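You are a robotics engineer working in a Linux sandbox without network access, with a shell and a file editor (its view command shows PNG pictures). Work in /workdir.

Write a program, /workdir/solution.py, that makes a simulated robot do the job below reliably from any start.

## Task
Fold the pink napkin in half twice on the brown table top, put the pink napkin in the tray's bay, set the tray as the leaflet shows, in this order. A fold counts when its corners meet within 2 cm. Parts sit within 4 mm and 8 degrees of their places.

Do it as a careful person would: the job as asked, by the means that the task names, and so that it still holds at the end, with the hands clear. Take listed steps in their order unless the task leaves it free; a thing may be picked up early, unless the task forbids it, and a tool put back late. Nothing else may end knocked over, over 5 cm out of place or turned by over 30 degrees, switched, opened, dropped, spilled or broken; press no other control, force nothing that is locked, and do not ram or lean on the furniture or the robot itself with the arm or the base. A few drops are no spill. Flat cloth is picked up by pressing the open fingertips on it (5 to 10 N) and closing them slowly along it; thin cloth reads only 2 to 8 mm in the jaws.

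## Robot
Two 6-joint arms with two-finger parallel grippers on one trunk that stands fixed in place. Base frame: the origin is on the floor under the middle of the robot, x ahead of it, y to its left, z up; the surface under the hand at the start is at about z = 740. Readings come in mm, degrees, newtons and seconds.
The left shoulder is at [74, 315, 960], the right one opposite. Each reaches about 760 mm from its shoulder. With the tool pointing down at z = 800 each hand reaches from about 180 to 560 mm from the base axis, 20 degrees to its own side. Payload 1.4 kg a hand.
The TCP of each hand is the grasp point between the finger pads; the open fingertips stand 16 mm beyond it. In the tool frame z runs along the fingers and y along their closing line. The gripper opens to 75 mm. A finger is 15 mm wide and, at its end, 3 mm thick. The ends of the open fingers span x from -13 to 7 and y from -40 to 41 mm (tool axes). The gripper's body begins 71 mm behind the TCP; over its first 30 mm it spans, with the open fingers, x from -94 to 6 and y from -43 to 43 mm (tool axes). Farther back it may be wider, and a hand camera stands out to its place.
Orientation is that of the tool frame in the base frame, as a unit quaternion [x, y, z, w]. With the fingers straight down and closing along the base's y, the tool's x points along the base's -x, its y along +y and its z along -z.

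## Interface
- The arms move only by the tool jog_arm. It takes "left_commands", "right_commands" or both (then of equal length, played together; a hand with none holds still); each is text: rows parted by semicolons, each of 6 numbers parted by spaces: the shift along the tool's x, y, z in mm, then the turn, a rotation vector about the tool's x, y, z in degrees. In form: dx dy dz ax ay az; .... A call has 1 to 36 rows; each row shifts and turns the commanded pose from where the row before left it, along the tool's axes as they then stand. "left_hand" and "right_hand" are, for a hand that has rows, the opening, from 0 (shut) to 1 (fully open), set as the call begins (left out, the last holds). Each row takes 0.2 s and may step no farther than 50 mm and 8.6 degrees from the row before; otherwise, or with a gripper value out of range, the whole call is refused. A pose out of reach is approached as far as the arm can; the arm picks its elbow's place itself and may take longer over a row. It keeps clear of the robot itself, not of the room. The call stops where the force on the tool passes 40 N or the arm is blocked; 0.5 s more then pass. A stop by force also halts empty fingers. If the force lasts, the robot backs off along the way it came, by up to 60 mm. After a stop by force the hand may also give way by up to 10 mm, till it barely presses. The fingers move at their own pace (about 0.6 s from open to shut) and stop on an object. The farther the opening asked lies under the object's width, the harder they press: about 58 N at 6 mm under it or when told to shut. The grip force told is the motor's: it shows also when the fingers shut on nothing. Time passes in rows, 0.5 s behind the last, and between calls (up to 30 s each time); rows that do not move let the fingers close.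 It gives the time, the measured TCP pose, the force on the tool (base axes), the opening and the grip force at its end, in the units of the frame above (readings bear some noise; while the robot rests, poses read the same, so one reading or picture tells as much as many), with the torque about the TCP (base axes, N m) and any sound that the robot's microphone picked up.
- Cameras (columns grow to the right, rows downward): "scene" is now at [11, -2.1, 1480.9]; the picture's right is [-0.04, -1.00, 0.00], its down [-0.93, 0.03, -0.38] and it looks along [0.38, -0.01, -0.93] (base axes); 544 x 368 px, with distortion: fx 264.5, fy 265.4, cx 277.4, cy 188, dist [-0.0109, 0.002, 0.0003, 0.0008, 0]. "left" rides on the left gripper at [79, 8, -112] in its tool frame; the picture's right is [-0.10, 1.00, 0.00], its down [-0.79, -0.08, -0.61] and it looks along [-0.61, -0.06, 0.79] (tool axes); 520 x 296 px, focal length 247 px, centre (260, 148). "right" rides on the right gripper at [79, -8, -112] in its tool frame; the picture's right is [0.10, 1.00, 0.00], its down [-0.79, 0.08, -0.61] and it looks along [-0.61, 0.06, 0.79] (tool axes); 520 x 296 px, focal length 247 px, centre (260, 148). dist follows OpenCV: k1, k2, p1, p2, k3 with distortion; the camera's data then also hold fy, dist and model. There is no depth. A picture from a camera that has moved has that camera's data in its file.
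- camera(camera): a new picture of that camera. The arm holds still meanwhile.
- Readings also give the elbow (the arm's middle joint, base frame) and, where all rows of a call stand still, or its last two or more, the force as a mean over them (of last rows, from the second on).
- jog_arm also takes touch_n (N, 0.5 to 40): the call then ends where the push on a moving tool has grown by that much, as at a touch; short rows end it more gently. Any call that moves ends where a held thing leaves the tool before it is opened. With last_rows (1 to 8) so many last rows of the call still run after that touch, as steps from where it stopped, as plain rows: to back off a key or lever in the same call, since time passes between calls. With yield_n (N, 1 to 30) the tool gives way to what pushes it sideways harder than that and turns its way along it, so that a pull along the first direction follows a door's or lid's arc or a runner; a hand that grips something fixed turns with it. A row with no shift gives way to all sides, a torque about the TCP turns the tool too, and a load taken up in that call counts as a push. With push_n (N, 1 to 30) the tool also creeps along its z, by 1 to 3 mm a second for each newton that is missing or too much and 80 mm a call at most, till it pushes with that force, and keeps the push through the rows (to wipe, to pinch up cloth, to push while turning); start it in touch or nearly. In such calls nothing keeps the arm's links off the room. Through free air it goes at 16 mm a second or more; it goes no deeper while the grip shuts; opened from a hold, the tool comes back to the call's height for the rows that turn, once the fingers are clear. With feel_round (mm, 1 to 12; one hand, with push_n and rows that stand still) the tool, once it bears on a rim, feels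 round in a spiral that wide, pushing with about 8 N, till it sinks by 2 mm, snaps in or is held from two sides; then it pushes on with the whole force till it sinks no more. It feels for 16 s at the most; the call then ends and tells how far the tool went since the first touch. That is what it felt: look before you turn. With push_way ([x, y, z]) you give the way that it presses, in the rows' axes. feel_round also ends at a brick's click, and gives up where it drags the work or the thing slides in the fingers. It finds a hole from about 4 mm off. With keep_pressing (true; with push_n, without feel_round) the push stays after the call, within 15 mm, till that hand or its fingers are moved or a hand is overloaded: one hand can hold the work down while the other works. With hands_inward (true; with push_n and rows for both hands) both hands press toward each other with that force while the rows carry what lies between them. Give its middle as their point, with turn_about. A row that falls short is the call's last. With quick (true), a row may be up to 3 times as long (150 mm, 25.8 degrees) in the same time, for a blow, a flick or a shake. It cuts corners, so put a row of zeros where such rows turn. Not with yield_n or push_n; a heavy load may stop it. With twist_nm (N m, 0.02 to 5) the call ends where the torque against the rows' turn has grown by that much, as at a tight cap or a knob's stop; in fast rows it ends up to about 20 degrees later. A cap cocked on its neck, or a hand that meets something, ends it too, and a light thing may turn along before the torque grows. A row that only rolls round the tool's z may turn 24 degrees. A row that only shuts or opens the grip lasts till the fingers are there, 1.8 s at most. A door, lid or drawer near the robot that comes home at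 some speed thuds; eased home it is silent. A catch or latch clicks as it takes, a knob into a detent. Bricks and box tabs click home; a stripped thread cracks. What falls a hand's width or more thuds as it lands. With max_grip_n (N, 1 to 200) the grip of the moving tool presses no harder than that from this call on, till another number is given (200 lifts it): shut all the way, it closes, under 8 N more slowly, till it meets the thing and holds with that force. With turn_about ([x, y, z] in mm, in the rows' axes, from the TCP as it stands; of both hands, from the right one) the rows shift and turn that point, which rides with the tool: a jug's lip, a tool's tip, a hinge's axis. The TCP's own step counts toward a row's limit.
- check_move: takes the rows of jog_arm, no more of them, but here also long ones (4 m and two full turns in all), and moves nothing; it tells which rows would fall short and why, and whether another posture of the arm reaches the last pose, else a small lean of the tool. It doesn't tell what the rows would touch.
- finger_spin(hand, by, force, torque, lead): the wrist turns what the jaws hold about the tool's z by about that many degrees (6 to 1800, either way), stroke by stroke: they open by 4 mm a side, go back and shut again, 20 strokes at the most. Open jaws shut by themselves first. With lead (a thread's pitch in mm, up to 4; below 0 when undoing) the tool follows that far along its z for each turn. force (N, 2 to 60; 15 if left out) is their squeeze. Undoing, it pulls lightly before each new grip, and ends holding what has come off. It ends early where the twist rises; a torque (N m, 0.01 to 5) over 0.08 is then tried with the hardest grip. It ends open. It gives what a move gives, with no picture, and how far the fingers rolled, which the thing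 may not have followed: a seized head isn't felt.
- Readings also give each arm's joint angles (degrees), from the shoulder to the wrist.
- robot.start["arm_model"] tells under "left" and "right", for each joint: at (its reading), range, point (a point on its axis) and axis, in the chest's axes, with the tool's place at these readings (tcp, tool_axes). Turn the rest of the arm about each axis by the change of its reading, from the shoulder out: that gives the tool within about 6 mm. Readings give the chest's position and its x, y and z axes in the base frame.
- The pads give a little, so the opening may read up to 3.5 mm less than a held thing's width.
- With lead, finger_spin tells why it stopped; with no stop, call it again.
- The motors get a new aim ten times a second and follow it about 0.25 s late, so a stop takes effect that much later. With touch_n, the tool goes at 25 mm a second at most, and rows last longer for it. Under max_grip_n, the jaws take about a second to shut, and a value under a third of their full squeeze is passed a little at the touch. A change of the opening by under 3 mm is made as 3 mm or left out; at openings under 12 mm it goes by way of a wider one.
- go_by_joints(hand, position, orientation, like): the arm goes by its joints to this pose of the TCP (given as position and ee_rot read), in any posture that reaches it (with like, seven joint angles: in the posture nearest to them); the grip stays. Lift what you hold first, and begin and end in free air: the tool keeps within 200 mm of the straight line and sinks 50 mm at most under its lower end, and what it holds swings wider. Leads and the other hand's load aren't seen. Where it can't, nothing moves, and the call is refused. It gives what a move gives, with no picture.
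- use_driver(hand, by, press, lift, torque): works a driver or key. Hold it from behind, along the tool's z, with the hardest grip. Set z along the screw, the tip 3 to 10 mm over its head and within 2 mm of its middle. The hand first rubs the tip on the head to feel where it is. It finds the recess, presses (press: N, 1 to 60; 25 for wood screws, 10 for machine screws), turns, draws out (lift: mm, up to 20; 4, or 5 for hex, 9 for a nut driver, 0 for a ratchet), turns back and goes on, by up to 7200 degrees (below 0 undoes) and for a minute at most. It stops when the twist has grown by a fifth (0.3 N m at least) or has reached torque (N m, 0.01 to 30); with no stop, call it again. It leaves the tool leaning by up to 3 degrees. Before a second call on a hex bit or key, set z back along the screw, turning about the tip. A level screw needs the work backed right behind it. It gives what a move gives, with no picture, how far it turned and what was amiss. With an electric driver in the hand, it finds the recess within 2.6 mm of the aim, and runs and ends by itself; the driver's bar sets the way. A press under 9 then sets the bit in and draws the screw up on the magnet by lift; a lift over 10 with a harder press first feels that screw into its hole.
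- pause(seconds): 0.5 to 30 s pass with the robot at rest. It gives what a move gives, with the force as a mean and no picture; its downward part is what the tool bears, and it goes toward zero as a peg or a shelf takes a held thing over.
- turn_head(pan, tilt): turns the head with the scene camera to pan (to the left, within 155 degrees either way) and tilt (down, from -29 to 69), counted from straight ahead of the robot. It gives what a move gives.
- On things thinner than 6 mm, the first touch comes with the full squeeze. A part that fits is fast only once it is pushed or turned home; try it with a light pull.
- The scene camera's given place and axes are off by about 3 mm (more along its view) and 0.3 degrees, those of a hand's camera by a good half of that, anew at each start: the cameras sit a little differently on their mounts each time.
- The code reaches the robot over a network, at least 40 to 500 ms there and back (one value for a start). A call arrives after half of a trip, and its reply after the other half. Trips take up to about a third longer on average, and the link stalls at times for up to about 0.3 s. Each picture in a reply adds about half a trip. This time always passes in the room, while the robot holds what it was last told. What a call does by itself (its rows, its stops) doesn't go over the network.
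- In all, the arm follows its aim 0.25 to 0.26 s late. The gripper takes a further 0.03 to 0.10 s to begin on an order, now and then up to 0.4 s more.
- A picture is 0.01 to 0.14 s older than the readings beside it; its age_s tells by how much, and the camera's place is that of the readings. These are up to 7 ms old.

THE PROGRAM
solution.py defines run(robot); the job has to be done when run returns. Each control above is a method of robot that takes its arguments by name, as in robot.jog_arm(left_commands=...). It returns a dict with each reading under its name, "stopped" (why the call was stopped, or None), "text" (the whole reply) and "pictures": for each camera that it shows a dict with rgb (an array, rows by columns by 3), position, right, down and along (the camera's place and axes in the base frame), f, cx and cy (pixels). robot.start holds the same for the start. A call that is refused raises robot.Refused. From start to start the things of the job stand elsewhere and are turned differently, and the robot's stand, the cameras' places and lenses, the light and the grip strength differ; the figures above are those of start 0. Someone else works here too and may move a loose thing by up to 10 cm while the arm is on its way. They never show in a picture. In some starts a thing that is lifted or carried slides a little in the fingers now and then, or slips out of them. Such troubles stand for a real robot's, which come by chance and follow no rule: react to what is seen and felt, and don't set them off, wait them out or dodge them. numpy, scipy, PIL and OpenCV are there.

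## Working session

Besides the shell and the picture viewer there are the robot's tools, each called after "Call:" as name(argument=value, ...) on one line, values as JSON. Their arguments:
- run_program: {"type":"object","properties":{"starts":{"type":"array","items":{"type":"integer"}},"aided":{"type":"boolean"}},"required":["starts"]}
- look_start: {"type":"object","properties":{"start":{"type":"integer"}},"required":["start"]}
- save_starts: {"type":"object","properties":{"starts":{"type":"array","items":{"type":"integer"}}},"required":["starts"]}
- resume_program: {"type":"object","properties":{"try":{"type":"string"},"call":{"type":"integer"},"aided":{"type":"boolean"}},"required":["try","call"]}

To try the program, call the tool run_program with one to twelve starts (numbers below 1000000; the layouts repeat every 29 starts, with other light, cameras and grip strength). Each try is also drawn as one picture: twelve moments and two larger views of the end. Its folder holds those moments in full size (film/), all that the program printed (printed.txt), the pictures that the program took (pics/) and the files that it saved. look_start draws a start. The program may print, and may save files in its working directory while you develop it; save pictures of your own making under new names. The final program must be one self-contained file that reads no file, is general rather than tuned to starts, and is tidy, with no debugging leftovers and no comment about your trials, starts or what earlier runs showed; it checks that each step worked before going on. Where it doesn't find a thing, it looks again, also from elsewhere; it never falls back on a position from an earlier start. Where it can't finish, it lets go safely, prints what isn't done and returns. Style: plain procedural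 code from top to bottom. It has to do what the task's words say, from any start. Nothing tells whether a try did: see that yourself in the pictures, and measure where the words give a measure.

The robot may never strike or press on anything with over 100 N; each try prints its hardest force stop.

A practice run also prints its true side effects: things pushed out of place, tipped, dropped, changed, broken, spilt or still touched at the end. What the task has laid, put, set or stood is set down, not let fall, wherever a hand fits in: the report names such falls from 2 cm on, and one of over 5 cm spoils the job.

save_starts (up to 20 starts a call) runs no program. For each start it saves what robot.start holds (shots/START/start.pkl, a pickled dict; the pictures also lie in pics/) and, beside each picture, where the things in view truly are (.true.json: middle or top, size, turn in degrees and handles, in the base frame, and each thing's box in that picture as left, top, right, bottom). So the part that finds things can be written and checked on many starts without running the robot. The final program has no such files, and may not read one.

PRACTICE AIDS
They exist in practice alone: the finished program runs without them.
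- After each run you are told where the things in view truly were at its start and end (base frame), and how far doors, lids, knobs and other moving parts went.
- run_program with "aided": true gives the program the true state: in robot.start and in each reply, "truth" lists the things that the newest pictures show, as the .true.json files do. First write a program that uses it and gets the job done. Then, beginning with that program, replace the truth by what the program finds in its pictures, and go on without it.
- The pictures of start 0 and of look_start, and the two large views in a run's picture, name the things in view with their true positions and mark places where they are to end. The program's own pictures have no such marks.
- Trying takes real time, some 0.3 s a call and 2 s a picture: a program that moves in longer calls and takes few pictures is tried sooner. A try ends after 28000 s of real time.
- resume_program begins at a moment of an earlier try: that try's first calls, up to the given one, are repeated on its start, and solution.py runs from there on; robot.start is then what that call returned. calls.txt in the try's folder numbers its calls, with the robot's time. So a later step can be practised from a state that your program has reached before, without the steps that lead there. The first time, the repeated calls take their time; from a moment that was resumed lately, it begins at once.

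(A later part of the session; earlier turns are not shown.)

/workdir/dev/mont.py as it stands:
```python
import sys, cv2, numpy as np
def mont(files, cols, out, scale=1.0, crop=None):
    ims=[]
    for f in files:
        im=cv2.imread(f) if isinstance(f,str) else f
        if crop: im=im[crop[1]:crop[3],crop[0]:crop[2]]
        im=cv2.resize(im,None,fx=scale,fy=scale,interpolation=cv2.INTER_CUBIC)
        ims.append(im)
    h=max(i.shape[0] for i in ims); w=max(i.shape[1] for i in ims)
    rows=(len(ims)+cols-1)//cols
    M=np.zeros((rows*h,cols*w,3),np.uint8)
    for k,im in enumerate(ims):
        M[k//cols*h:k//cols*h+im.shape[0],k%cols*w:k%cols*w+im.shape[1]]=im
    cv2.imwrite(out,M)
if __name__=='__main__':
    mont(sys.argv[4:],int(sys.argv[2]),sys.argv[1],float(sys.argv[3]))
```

```bash
cd /workdir/dev; ls; ls src; wc -l src/*.py; cat build.sh exp.sh see.sh; cat devwrap.py; cat x30.py
```

```text
boxcal.py
build.sh
cal.pkl
cal.py
cal2.py
data.py
devwrap.py
e1.py
e2.py
e3.py
e4.py
e5.py
e6.py
e7.py
ef.py
exp.sh
g_left.png
g_right.png
head.py
kin.py
kin0.py
lg.py
lib.py
m.png
mont.py
off.py
old_40_napkin.py
ortho.py
params.py
partsdev.py
pick.py
see.sh
src
t.py
t2.py
t3.py
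t4.py
t5.py
t6.py
t7.py
t8.py
t9.py
t_cal.py
t_cal2.py
t_gap.py
t_k.py
t_k2.py
tab.py
x1.py
x10.py
x10h.py
x11.py
x12.py
x13.py
x14.py
x15.py
x16.py
x16h.py
x17.py
x18.py
x19.py
x2.py
x20.py
x21.py
x21h.py
x22h.py
x23h.py
x24.py
x25.py
x26.py
x27.py
x3.py
x30.py
x31.py
x4.py
x5.py
x6.py
x7.py
x8.py
x9.py
10_core.py
20_plan.py
30_vision.py
34_find.py
36_things.py
38_survey.py
40_napkin.py
50_parts.py
  287 src/10_core.py
  187 src/20_plan.py
  186 src/30_vision.py
   96 src/34_find.py
  110 src/36_things.py
  165 src/38_survey.py
  359 src/40_napkin.py
  300 src/50_parts.py
 1690 total
#!/bin/bash
# build.sh            -> final
# [CK="glob of checkpoints"] build.sh dev [exp]  -> with the logging wrapper (and an experiment)
cd /workdir/dev
cat src/*.py > lib.py
if [ "$1" = dev ]; then shift
  { cat lib.py; echo "CK=["; if [ -n "$CK" ]; then (cd ../runs; for f in $CK; do echo "'$(base64 -w0 $f)',"; done); fi; echo "]"; cat devwrap.py "$@"; } > ../solution.py
else grep -v '# DEV$' lib.py > ../solution.py; fi
python3 -m py_compile ../solution.py
#!/bin/bash
# exp.sh "ck glob" script "python lines"
cd /workdir/dev; echo "$3" > params.py; CK="$1" ./build.sh dev $2 params.py
#!/bin/bash
# see.sh N cols scale count : dbg of the last N runs, montage of their last pictures
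cd /workdir/runs; R=$(ls -d * | tail -$1); F=
for r in $R; do echo "== $r"; grep -vE "fittings|cal left|cal right|CHECKPOINT cal" $r/dbg.txt; tail -5 $r/printed.txt | grep -v "^$"; [ -n "$4" ] && F="$F $(ls $r/pics/*.png | tail -$4)"; done
[ -n "$4" ] && python3 ../dev/mont.py ../dev/m.png $2 $3 $F
exit 0

# ================= DEV
import pickle, time, copy, traceback
np.set_printoptions(precision=1,suppress=True,linewidth=170)
LOG=[];TRUTH={};LASTT=[]
class Proxy:
    def __init__(s,r):
        s.r=r;s.start=r.start;s.Refused=r.Refused;s.n=0;s.note('start',{},dict(r.start))
    def note(s,name,kw,r):
        r={k:v for k,v in r.items()}
        if 'clock' in r: s.last=r
        if r.get('truth'): LASTT[:]=r['truth']
        for t in r.get('truth') or []:
            k=t['name'].split()[-1];c=t.get('centre',t.get('top'))
            if k=='flute':
                ks=[q for q in ('flute','flute2') if q in TRUTH]
                d=[norm(np.subtract(TRUTH[q]['centre'],c)) for q in ks]
                k=ks[int(np.argmin(d))] if d and (min(d)<60 or len(d)==2) else ('flute2' if d else 'flute')
            TRUTH[k]=t
        LOG.append((name,kw,r,copy.deepcopy(ARM)))
    def __getattr__(s,name):
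        def f(**kw):
            s.n+=1
            try: r=getattr(s.r,name)(**kw)
            except s.Refused as e:
                s.n-=1;LOG.append((name,kw,{'refused':str(e)},None));dbg('REFUSED',name,str(e)[:150]);raise
            s.note(name,kw,r)
            if r.get('stopped'): dbg('STOPPED',r['stopped'],{k:v for k,v in kw.items() if 'comm' not in k})
            return r
        return f
DBG=[]
def dbg(*a):
    DBG.append('#%d t%.0f '%(WORLD.robot.n,WORLD.robot.last['clock'])+' '.join(('%.1f'%x if isinstance(x,float) else str(x)) for x in a))
def checkpoint(tag):
    w={k:v for k,v in vars(WORLD).items() if k!='robot'}
    pickle.dump((WORLD.robot.n,ARM,w,TRUTH),open('ck_%s.pkl'%tag,'wb'));dbg('CHECKPOINT',tag)
def truth_world():
    WORLD.things=[]
    for k,t in TRUTH.items():
        kind=k.rstrip('2');c=np.array(t.get('centre',t.get('top')))
        if kind in PROFILE:
            WORLD.things.append(Record(kind=kind,pose=shift(c)@turn(Z,t['yaw'])@turn(Y,t['tilt'])@shift([0,0,-height_of(kind)/2])))
        if kind=='tray': WORLD.tray=shift([*c[:2],TABLE])@turn(Z,t['yaw']+90)
        if kind=='leaflet': WORLD.leaflet=shift([*c[:2],TABLE])@turn(Z,t['yaw']+90)@shift([-96,0,0])
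_run=globals().get('run')
def run(robot):
    WORLD.robot=Proxy(robot)
    try: (globals().get('body') or _run)(WORLD.robot)
    except Exception: dbg('EXC',*[l.strip()[:110] for l in traceback.format_exc().split('\n') if l.strip() and not set(l.strip())<=set('~^')][-3:])
    finally:
        pickle.dump(LOG,open('log.pkl','wb'));open('dbg.txt','w').write('\n'.join(DBG)+'\n')
LAYOUT={(603,378):0,(278,215):1,(583,229):2,(562,297):3,(503,307):4,(424,164):5,(528,261):6,(493,328):7,(749,272):8,(621,155):9,(356,279):10,(326,409):11,(502,239):12,(342,347):13,(661,153):14,(300,249):15,(758,259):16,(437,183):17,(525,255):18,(363,192):19,(657,259):20,(432,391):21,(733,363):22,(296,235):23,(618,318):24,(591,390):25,(444,197):26,(335,436):27,(672,304):28}
def layout():
    c=TRUTH['bottle']['centre'][:2];return LAYOUT[min(LAYOUT,key=lambda k:norm(np.subtract(k,c)))]
def nap(tag=''):
    t=TRUTH['napkin'];c=np.array(t['own_corners']);dbg(tag,'NAP',c.astype(int).tolist(),'top',t['top_z'],'open',t['lies_open']);return c
def prologue(robot):
    start_arms(robot.start)
    rise_from_start()
    take_readings(robot.turn_head(pan=0,tilt=60))
    v=look('scene');find_fittings(v);find_things([v])
    WORLD.table_front=WORLD.tray[0,3]-180
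    outline=on_plane(v,napkin_edge(v),TABLE+1.5)
    calibrate('left',outline)
    for t in WORLD.things: t.shown=0
    survey(True)
    calibrate('right',outline)
    park('right')
    checkpoint('cal')
def restore():
    import base64
    st=WORLD.robot.start;cks=[pickle.loads(base64.b64decode(c)) for c in CK]
    n,arm,w,t=min(cks,key=lambda c:sum(norm(place_of(chain(h,c[1][h].joints)[-1])-st[h+'_position']) for h in SIDE) if 'left_position' in st else 0)
    for a in arm.values():
        if not hasattr(a,'push'): a.push=np.zeros(3)
    ARM.update(arm);vars(WORLD).update(w);TRUTH.update(t);WORLD.robot.n=n
def gaps(tag=''):
    T=nap(tag);d=norm(T[:,None,:2]-T[None,:,:2],axis=-1);dbg('GAPS',d[np.triu_indices(4,1)].round())
def C(): return np.array(TRUTH['napkin']['own_corners'])
def r4(tag):
    c=C();r=c-c[0];d=norm(c[:,None]-c[None],axis=-1)
    s=('c3',r[3].astype(int),'c1',r[1].astype(int),'c2-c1',(c[2]-c[1]).astype(int)) if d.max()>100 else ('x',r[:,0].astype(int),'y',r[:,1].astype(int),'z',r[:,2].astype(int),'MAX',d.max())
    dbg(tag,'c0',c[0].astype(int),*s,'top',TRUTH['napkin']['top_z']-740,[ARM[h].width for h in SIDE])

def true_c(kind,near):
    c=[t for t in LASTT if t['name'].split()[-1]==kind]
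    return min(c,key=lambda t:norm(np.subtract(t['centre'],near))) if c else None
def tell(tag,hand,thing,ref=None):
    arm=ARM[hand];est=tool(hand)@arm.load.pose if arm.load else thing.pose
    if tag=='gripped': return dbg(tag,arm.width,'of',ref)
    mid=place_of(est@shift([0,0,height_of(thing.kind)/2]));t=true_c(thing.kind,mid)
    if t is None: return dbg(tag)
    c=np.array(t['centre'])
    if ref is None: return dbg(tag,'true-est',(c-mid).round().astype(int),'tilt',t['tilt'])
    T=TRUTH['tray'];h=place_of(shift([*T['centre'][:2],TABLE])@turn(Z,T['yaw']+90)@shift([HOLE_X,HOLES[ref.hole][0],8+(ref.rest if tag[:4] in('home','free') else ref.rim)]))
    dbg(tag,'TRUE',(c-h-height_of(thing.kind)/2*UP).round().astype(int),'tilt',t['tilt'])
def tell_things():
    o=[]
    for t in WORLD.things:
        if t.seat is None:
            c=middle_of(t);d=min([norm((np.array(u['centre'])-c)[:2]) for k,u in TRUTH.items() if k.rstrip('2')==t.kind],default=-1)
            o.append('%s%s %d/%d %s'%(t.kind[:2],'' if upright(t) else '_',100*t.score,100*t.agree,('%d'%d if d<9 else '!!%d'%d)))
    dbg(len(WORLD.things),' | '.join(o))
def show_plan(hand,thing,p):
    dbg('plan',hand,thing.kind,*(() if p is None else ('h%d p%d w%d'%(p.grip[2,3],round(np.degrees(np.arccos(-p.grip[2,2]))),p.width),place_of(p.take)[:2].astype(int),int(heading(p.take[:3,1])-90),'to',place_of(p.put)[:2].astype(int),int(heading(p.put[:3,1])-90),np.array(p.rooms).astype(int))))
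def body(robot):
    if START<0: prologue(robot)
    else: restore()
    for i,step in enumerate(STEPS):
        if i<START: continue
        try: persist(set_part,step)
        except Mishap: dbg('FAILED',step.kind);free_hands()
        checkpoint('p%d'%(i+1))
    park('right');park('left');look('scene')
```

```bash
cd /workdir/dev; cat src/10_core.py src/20_plan.py
```

```text
"""Fold the napkin twice, lay it in the tray's bay, then set the tray as the leaflet shows.

Lengths are in mm and angles in degrees. A pose is a 4 x 4 matrix in the base frame.
"""
from itertools import product
from types import SimpleNamespace as Record

import cv2
import numpy as np
from numpy.linalg import inv, norm
from scipy.ndimage import gaussian_filter1d, map_coordinates, maximum_filter1d
from scipy.optimize import least_squares
from scipy.spatial.transform import Rotation

TABLE = 740.0
SIDE = {'left': 1, 'right': -1}
OTHER = {'left': 'right', 'right': 'left'}
X, Y, Z = 0, 1, 2
UP = np.array([0.0, 0.0, 1.0])
JAWS = 75.0
FINGERTIP = np.array([0.0, 0.0, 16.0])
CAMERA = np.array([79.0, 0.0, -112.0])
JOINT_STIFFNESS = np.array([1.4, 1.4, 1.4, 0.19, 0.19, 0.19])  # N m a degree
JOINT_RANGE = np.array([[-148, 173], [-88, 118], [22, 175], [-88, 88], [2, 178], [-118, 118]])

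ARM = {}
WORLD = Record(things=[], wood={}, bay_top=20.0)


class Mishap(Exception):
    """A step has gone wrong."""


# ---------------------------------------------------------------- poses

def shift(by):
    by = np.asarray(by, float)
    pose = np.zeros(by.shape[:-1] + (4, 4)) + np.eye(4)
    pose[..., :3, 3] = by
    return pose


def turn(axis, angle):
    angle = np.radians(angle)
    i, j = (axis + 1) % 3, (axis + 2) % 3
    pose = np.zeros(np.shape(angle) + (4, 4)) + np.eye(4)
    pose[..., i, i] = pose[..., j, j] = np.cos(angle)
    pose[..., j, i] = np.sin(angle)
    pose[..., i, j] = -np.sin(angle)
    return pose


def step_pose(step):
    """The pose of a shift and a rotation vector."""
    pose = shift(step[..., :3])
    pose[..., :3, :3] = Rotation.from_rotvec(np.radians(step[..., 3:])).as_matrix()
    return pose


def pose_step(pose):
    return np.r_[pose[:3, 3], np.degrees(Rotation.from_matrix(pose[:3, :3]).as_rotvec())]


def tool_pose(point, yaw, pitch, roll=0.0):
    """Fingers down, then swung forward by pitch toward the heading yaw."""
    return shift(point) @ turn(Z, yaw) @ turn(Y, 180 - np.asarray(pitch)) @ turn(Z, roll)


def place_of(pose):
    return pose[..., :3, 3]


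def carried(pose, points):
    return points @ np.swapaxes(pose[..., :3, :3], -1, -2) + pose[..., None, :3, 3]


def raised(pose, height):
    return shift(height * UP) @ pose


def heading(vector):
    return np.degrees(np.arctan2(vector[..., 1], vector[..., 0]))


def level(angle):
    angle = np.radians(angle)
    return np.stack([np.cos(angle), np.sin(angle), 0 * angle], -1)


def unit(vector):
    return vector / (norm(vector, axis=-1, keepdims=True) + 1e-9)


def line(start, end, pace=28.0, count=None):
    """Poses from start (left out) to end, pace mm or a fifth as many degrees apart."""
    step = pose_step(inv(start) @ end)
    count = count or int(max(norm(step[:3]), 5 * norm(step[3:])) / pace) + 1
    return start @ step_pose(np.outer(np.arange(1, count + 1) / count, step))


def lines(poses, pace=28.0):
    return np.concatenate([line(a, b, pace) for a, b in zip(poses, poses[1:])])


# ---------------------------------------------------------------- kinematics

def root(hand):
    return np.array([60.0, 300.0 * SIDE[hand], 960.0])


def chain(hand, joints):
    """Poses of elbow, wrist, knuckle and tool."""
    side, q = SIDE[hand], np.moveaxis(joints, -1, 0)
    shoulder = shift(root(hand)) @ turn(Z, -side * q[0]) @ shift([20, 0, 0])
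    elbow = shoulder @ turn(Y, q[1]) @ shift([0, 0, 264])
    wrist = elbow @ turn(Y, q[2] - 90) @ shift([245, 0, 60])
    knuckle = wrist @ turn(Y, q[3]) @ shift([74, 0, 0])
    flange = knuckle @ turn(Z, side * (q[4] - 90)) @ turn(X, -side * q[5])
    return elbow, wrist, knuckle, flange @ shift([166.3, 0, -44]) @ turn(Y, 90)


def joints_for(hand, pose):
    """Joint angles of a tool pose; out of reach, the elbow's angle leaves its range."""
    side = SIDE[hand]
    knuckle = place_of(pose @ shift([-44, 0, -166.3])) - root(hand)
    yaw = heading(knuckle)
    flange = turn(Z, -yaw) @ pose @ turn(Y, -90)
    swing = np.degrees(np.arcsin(np.clip(flange[..., 1, 0], -1, 1)))
    dip = np.arctan2(-flange[..., 2, 0], flange[..., 0, 0])
    roll = np.degrees(np.arctan2(-flange[..., 1, 2], flange[..., 1, 1]))
    out = norm(knuckle[..., :2], axis=-1) - 20 - 74 * np.cos(dip)
    up = knuckle[..., 2] + 74 * np.sin(dip)
    upper, fore, span = 264.0, np.hypot(245, 60), np.hypot(out, up)
    lift = np.arccos(np.clip((upper ** 2 + span ** 2 - fore ** 2) / (2 * upper * span), -1, 1))
    bend = np.arccos(np.clip((span ** 2 - upper ** 2 - fore ** 2) / (2 * upper * fore), -1, 1))
    shoulder = np.degrees(np.arctan2(out, up) - lift)
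    elbow = np.degrees(bend + np.arctan2(60, 245))
    wrist = np.degrees(dip) - shoulder - elbow + 90
    return np.stack([-side * yaw, shoulder, elbow, wrist, 90 + side * swing, -side * roll], -1)


def motor_angles(hand, pose):
    """What the motors read when the tool truly has this pose."""
    errors = ARM[hand].errors
    return joints_for(hand, shift(-errors[6:9]) @ pose) - errors[:6]


def true_pose(hand, joints, errors):
    return shift(errors[6:9]) @ chain(hand, joints + errors[:6])[-1]


def leeway(hand, pose):
    """The least angle that a joint has left to its limit."""
    joints = motor_angles(hand, pose)
    return np.minimum(joints - JOINT_RANGE[:, 0], JOINT_RANGE[:, 1] - joints).min(-1)


def bearing(hand, point):
    return heading(np.asarray(point) - root(hand))


def tool(hand):
    return true_pose(hand, ARM[hand].joints, ARM[hand].errors)


# ---------------------------------------------------------------- motion

def start_arms(reply):
    """errors: joint offsets, shift of the arm's root and shift of its camera on the mount.

    aim is the commanded pose. The joints trail it by sag, and by play against their way.
    push is the force that the hand is to exert.
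    """
    for hand in SIDE:
        ARM[hand] = Record(errors=np.zeros(12), sag=np.zeros(6), way=np.zeros(6), push=np.zeros(3),
                           load=None, play=np.array([0.25, 0.7, 0.5, 0.45, 0.45, 0.3]))
    take_readings(reply)
    for hand, arm in ARM.items():
        arm.aim = chain(hand, arm.joints)[-1]


def take_readings(reply):
    for hand, arm in ARM.items():
        pose = shift(reply[hand + '_position'])
        pose[:3, :3] = Rotation.from_quat(reply[hand + '_ee_rot']).as_matrix()
        arm.joints = joints_for(hand, pose)
        arm.width = reply[hand + '_gripper_width']
        arm.squeeze = reply[hand + '_grasp_force']
        arm.force = np.array(reply[hand + '_ft_force'])
    return reply


def jog(rows, **options):
    for hand, steps in rows.items():
        options[hand + '_commands'] = ';'.join(' '.join('%.3f' % v for v in row) for row in steps)
    return take_readings(WORLD.robot.jog_arm(**options))


def lead_for(hand, joints, force):
    """How far the soft joints must be led for the fingertips to push with this force."""
    places = place_of(chain(hand, joints + 0.01 * np.eye(7, 6))[-1] @ shift(FINGERTIP))
    return (places[:6] - places[6]) @ force / np.radians(10) / JOINT_STIFFNESS


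def rows_for(hand, poses):
    """Rows that take the tool through these poses, leading each joint by what it trails."""
    arm, rows = ARM[hand], []
    before = arm.joints
    for joints in motor_angles(hand, poses):
        arm.way = np.where(abs(joints - before) > 0.03, np.sign(joints - before), arm.way)
        lead = arm.sag + arm.play * arm.way + lead_for(hand, joints, arm.push)
        step = pose_step(inv(arm.aim) @ chain(hand, joints + lead)[-1])
        step = (step / max(1, norm(step[:3]) / 49, norm(step[3:]) / 8.4)).round(3)
        arm.aim = arm.aim @ step_pose(step)
        rows.append(step)
        before = joints
    return rows


def follow(paths, free=True, learn=True, **options):
    """Play a path for each hand. In free air, learn how far the joints trail."""
    count = max(len(path) for path in paths.values()) + 1
    paths = {hand: np.array(path)[np.minimum(np.arange(count), len(path) - 1)]
             for hand, path in paths.items()}
    for part in np.array_split(np.arange(count), (count + 35) // 36):
        reply = jog({hand: rows_for(hand, path[part]) for hand, path in paths.items()}, **options)
        short = 'out of reach' in reply['text']
        for hand in paths:
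            arm = ARM[hand]
            if reply['stopped']:
                arm.aim = chain(hand, arm.joints)[-1]
            elif short:
                dbg('SHORT', [l for l in reply['text'].split('\n') if 'out of reach' in l])  # DEV
                renew_aim(hand)
        for arm in ARM.values():
            if arm.load and not holds_load(arm):
                raise Mishap('the %s has slipped out' % arm.load.kind)
        if reply['stopped'] and (free or 'left the tool' in reply['stopped']):
            raise Mishap(reply['stopped'])
        if reply['stopped'] or short:
            return False
    for hand, path in paths.items():
        arm = ARM[hand]
        miss = np.clip(motor_angles(hand, path[-1]) - arm.joints, -2, 2) * (free and learn)
        arm.sag = np.clip(arm.sag + 0.8 * miss, -5, 5)
        arm.play = np.clip(arm.play + 0.2 * np.clip(miss, -0.5, 0.5) * arm.way, 0.1, 1.3)
    return True


def holds_load(arm):
    return arm.width > max(1.5, 0.4 * arm.load.width)


def settle(goals, within=1.0):
    """Correct the hands until they read their goals."""
    for _ in range(4):
        misses = {hand: pose_step(inv(goal) @ tool(hand)) for hand, goal in goals.items()}
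        off = {hand: [goals[hand]] for hand, miss in misses.items()
               if max(norm(miss[:3]), 2.5 * norm(miss[3:])) > within}
        if not off or not follow(off):
            return


def glide(hand, goal, pace=28.0, within=None, **options):
    """Go straight to a pose."""
    done = follow({hand: line(tool(hand), goal, pace)}, **options)
    if done and within:
        settle({hand: goal}, within)
    return done


def open_to(hand, width, rows=3, **options):
    jog({hand: np.zeros((rows, 6))}, **{hand + '_hand': float(np.clip(width / JAWS, 0, 1))}, **options)


def renew_aim(hand):
    """Calls that press or stop change the commanded pose; set it anew, in free air."""
    arm = ARM[hand]
    aim = chain(hand, arm.joints)[-1]
    try:
        take_readings(WORLD.robot.go_by_joints(
            hand=hand, position=place_of(aim).tolist(), like=np.insert(arm.joints, 2, 0).tolist(),
            orientation=Rotation.from_matrix(aim[:3, :3]).as_quat().tolist()))
    except WORLD.robot.Refused:
        return
    arm.aim, arm.sag = aim, np.zeros(6)


# ---------------------------------------------------------------- shapes and free space

# The round things as (height, radius) from the foot up.
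PROFILE = {
    'flute': [(0, 19), (20, 19), (65, 22.5), (85, 22.5), (118, 20.5)],
    'sleeve': [(0, 30.3), (44, 30.3)],
    'bottle': [(0, 26), (95, 26), (130, 15.5), (146, 12.7), (168, 12.3), (171, 13.6), (184, 13.6)],
    'vase': [(0, 16), (48, 16), (70, 7.7), (84, 9.2)],
    'rose': [(0, 2.7), (100, 2.7), (108, 16.5), (116, 11)],
    'block': [(0, 39), (43, 39)],
}
# A finger's sections as (z, least x, thickness) in the tool frame.
FINGER = np.array([(16, -9, 3), (4, -17, 4.5), (-8, -27, 7), (-20, -40, 11), (-32, -55, 16),
                   (-44, -74, 22), (-56, -88, 24), (-68, -88, 24)], float)
# Middles of the balls that make up the wrist, in the knuckle's frame.
KNUCKLE = np.array([(-37, 0, 0), (-37, 0, 45), (0, 0, 35), (0, 0, 60)], float)
# In the tray's frame, whose origin lies on the table under its middle.
TRAY_HALF, TRAY_FLOOR = np.array([140.0, 132.0]), 8.0
RAIL_FRONT, RAIL_TOP = 63.7, 28.0
HOLE_X = 101.9
HOLES = {'left flute': (102.0, 19.7), 'sleeve': (32.0, 30.7), 'vase': (-39.05, 16.73),
         'right flute': (-102.0, 19.7)}


def height_of(kind):
    return PROFILE[kind][-1][0]


def radius_at(kind, height):
    return np.interp(height, *np.transpose(PROFILE[kind]))


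def finger_points(width, side):
    return np.array([(x, side * (width / 2 + out), z) for z, least, thick in FINGER
                     for x in np.linspace(least, 6, int((6 - least) / 16) + 2)
                     for out in (0, thick)])


def hand_balls(width):
    """The gripper with its camera as balls (x, y, z, radius) in the tool frame."""
    balls = [(*point, 0) for side in (1, -1) for point in finger_points(width, side)]
    balls += [(x, y, -76, 14) for x in (-80, -56, -32, -8) for y in (-32, -11, 11, 32)]
    balls += [(-44, 0, z, 34) for z in (-105, -135)] + [(-44, 0, -166, 45)]
    balls += [(x, 0, -132, 9) for x in (0, 20, 40, 60)]
    balls += [(x, y, z, 11) for x, z in ((77, -127), (94, -114), (98, -120), (82, -133))
              for y in (-20, 0, 20)]
    return np.array(balls, float)


def load_balls(load):
    """What the hand holds as balls in the tool frame."""
    heights = np.linspace(0, height_of(load.kind), int(height_of(load.kind) / 20) + 2)
    points = [radius_at(load.kind, z) * level(angle) + z * UP
              for z in heights for angle in range(0, 360, 36)]
    return np.c_[carried(load.pose, np.array(points)), np.zeros(len(points))]


def gap_to_thing(thing, points):
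    local = (points - place_of(thing.pose)) @ thing.pose[:3, :3]
    along = local[..., 2]
    aside = np.hypot(local[..., 0], local[..., 1]) - radius_at(thing.kind, along)
    beyond = np.maximum(-along, along - height_of(thing.kind))
    return np.where((aside > 0) & (beyond > 0), np.hypot(aside, beyond), np.maximum(aside, beyond))


def gap_to_box(pose, low, high, points):
    local = (points - place_of(pose)) @ pose[:3, :3]
    return np.maximum(low - local, local - high).max(-1)


def gap_to_fittings(points):
    """Distance to the robot's base plate, the leaflet and the tray."""
    gaps = [gap_to_box(np.eye(4), [-200, -430, 850], [160, 430, 872], points),
            gap_to_box(WORLD.leaflet @ turn(Y, 36), [0, -215, -20], [200, 215, 335], points),
            gap_to_box(WORLD.tray, [*-TRAY_HALF, -9], [RAIL_FRONT, TRAY_HALF[1], WORLD.bay_top], points),
            gap_to_box(WORLD.tray, [RAIL_FRONT, -TRAY_HALF[1], -9], [*TRAY_HALF, RAIL_TOP], points)]
    return np.min(gaps, 0)


def body_points(hand, poses, width, load=None):
    """Middles and radii of the balls that make up hand, load and forearm at each pose."""
    balls = hand_balls(width)
    if load is not None:
        balls = np.vstack([balls, load_balls(load)])
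    elbow, wrist, knuckle, _ = chain(hand, joints_for(hand, poses))
    forearm = np.stack([place_of(wrist + share * (elbow - wrist)) for share in (0, 0.2, 0.4, 0.7)], -2)
    links = [carried(poses, balls[:, :3]), forearm, carried(knuckle, KNUCKLE)]
    return np.concatenate(links, -2), np.r_[balls[:, 3], np.full(4 + len(KNUCKLE), 43)]


def gap_between(first, second):
    """The least distance between two sets of balls."""
    (points, radii), (others, other_radii) = ((p[..., r > 0, :], r[r > 0]) for p, r in (first, second))
    spans = norm(points[..., :, None, :] - others[..., None, :, :], axis=-1)
    return (spans - radii[:, None] - other_radii).min((-1, -2))


def clearance(hand, poses, width=JAWS, load=None, but=(), table=0.0, fittings=0.0, other=None):
    """Room around the arm at each pose. The table and the fittings count as that much farther.

    The other hand stands where it is, or at the poses given.
    """
    points, radii = body_points(hand, poses, width, load)
    gaps = [points[..., 2] - TABLE + table, gap_to_fittings(points) + fittings]
    gaps += [gap_to_thing(thing, points) for thing in WORLD.things
             if not any(thing is one for one in but)]
    room = (np.min(gaps, 0) - radii).min(-1)
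    elbow = place_of(chain(hand, joints_for(hand, poses))[0])
    upper_arm = root(hand) + np.array([[0, -60], [0, 0], [0.2, 0], [0.4, 0], [0.6, 0]]) @ np.stack([elbow - root(hand), 0 * elbow + UP], -2)
    room = np.minimum(room, gap_between((points[..., :-8, :], radii[:-8]), (upper_arm, np.full(5, 58))))
    other = tool(OTHER[hand]) if other is None else other
    if norm(place_of(poses) - place_of(other), axis=-1).min(initial=999) < 500:
        room = np.minimum(room, gap_between((points, radii), body_points(OTHER[hand], other, width)))
    return np.where(leeway(hand, poses) > 2, room, -99)


def route(hand, goal, room):
    """The shortest way, keeping low with a load, that leaves this much room."""
    arm, start = ARM[hand], tool(hand)
    ends = place_of(np.array([start, goal]))
    end_room = clearance(hand, np.array([start, goal]), arm.width, arm.load, table=12)
    rng = np.random.default_rng(len(WORLD.things))
    ways = [(0, [start, goal])]
    for spread in rng.uniform(0, 1, 1500):
        top = ends[:, 2].min() + rng.uniform(0, 300) * spread ** 0.5
        way = [start]
        for share, pose in zip((0, 0.5, 1), (start, line(start, goal, count=2)[0], goal)):
            point = place_of(pose) + rng.normal(0, (130 if share == 0.5 else 35) * spread, 3)
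            point[2] = max(top, place_of(pose)[2])
            if arm.load is None and share != 0.5:
                pose = pose @ turn(Y, rng.normal(0, 25 * spread)) @ turn(Z, rng.normal(0, 25 * spread))
            way.append(shift(point - place_of(pose)) @ pose)
        way.append(goal)
        length = norm(np.diff(place_of(np.array(way)), axis=0), axis=1).sum()
        ways.append((length + 150 * spread + (4 * (top - ends[:, 2].min()) if arm.load else 0), way))
    for _, way in sorted(ways, key=lambda entry: entry[0]):
        if leeway(hand, np.array(way[1:])).min() < 2:
            continue
        path = lines(way, 16)
        from_ends = norm(place_of(path)[:, None] - ends, axis=-1)
        need = np.minimum(room, (np.maximum(end_room, -8) - 2 + 0.12 * from_ends).min(1))
        if all((clearance(hand, path[k::4], arm.width, arm.load, table=12) >= need[k::4]).all()
               for k in range(min(4, len(path)))):
            return way
    return None


def travel(hand, goal, within=None, rooms=(25, 15, 8), **options):
    """Go to a pose around all that stands on the table, if there is a way."""
    for room in rooms:
        way = route(hand, goal, room)
        if way:
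            follow({hand: lines(way, 18 if ARM[hand].load else 32)}, **options)
            if within:
                settle({hand: goal}, within)
            return True
    return False


def reach_for(hand, goal, within=2.0, **options):
    if not travel(hand, goal, within, **options):
        raise Mishap('the %s hand finds no way' % hand)


def parking_pose(hand):
    return tool_pose([230, 480 * SIDE[hand], 1020], 45 * SIDE[hand], 20)


def park(hand):
    """Take the hand up and out of the head camera's view."""
    if norm(place_of(tool(hand) - parking_pose(hand))) > 30:
        reach_for(hand, parking_pose(hand), None, rooms=(25, 15, 8, 0, -8))
        renew_aim(hand)


def rise_from_start():
    """Before anything is known: straight up, then aside, high above the table."""
    ways = {}
    for hand in SIDE:
        start = tool(hand)
        high = tool_pose([*place_of(start)[:2], 1025], bearing(hand, place_of(start)) / 2, 20)
        ways[hand] = lines([start, high, parking_pose(hand)])
    follow(ways, left_hand=1.0, right_hand=1.0)
    for hand in SIDE:
        renew_aim(hand)
```

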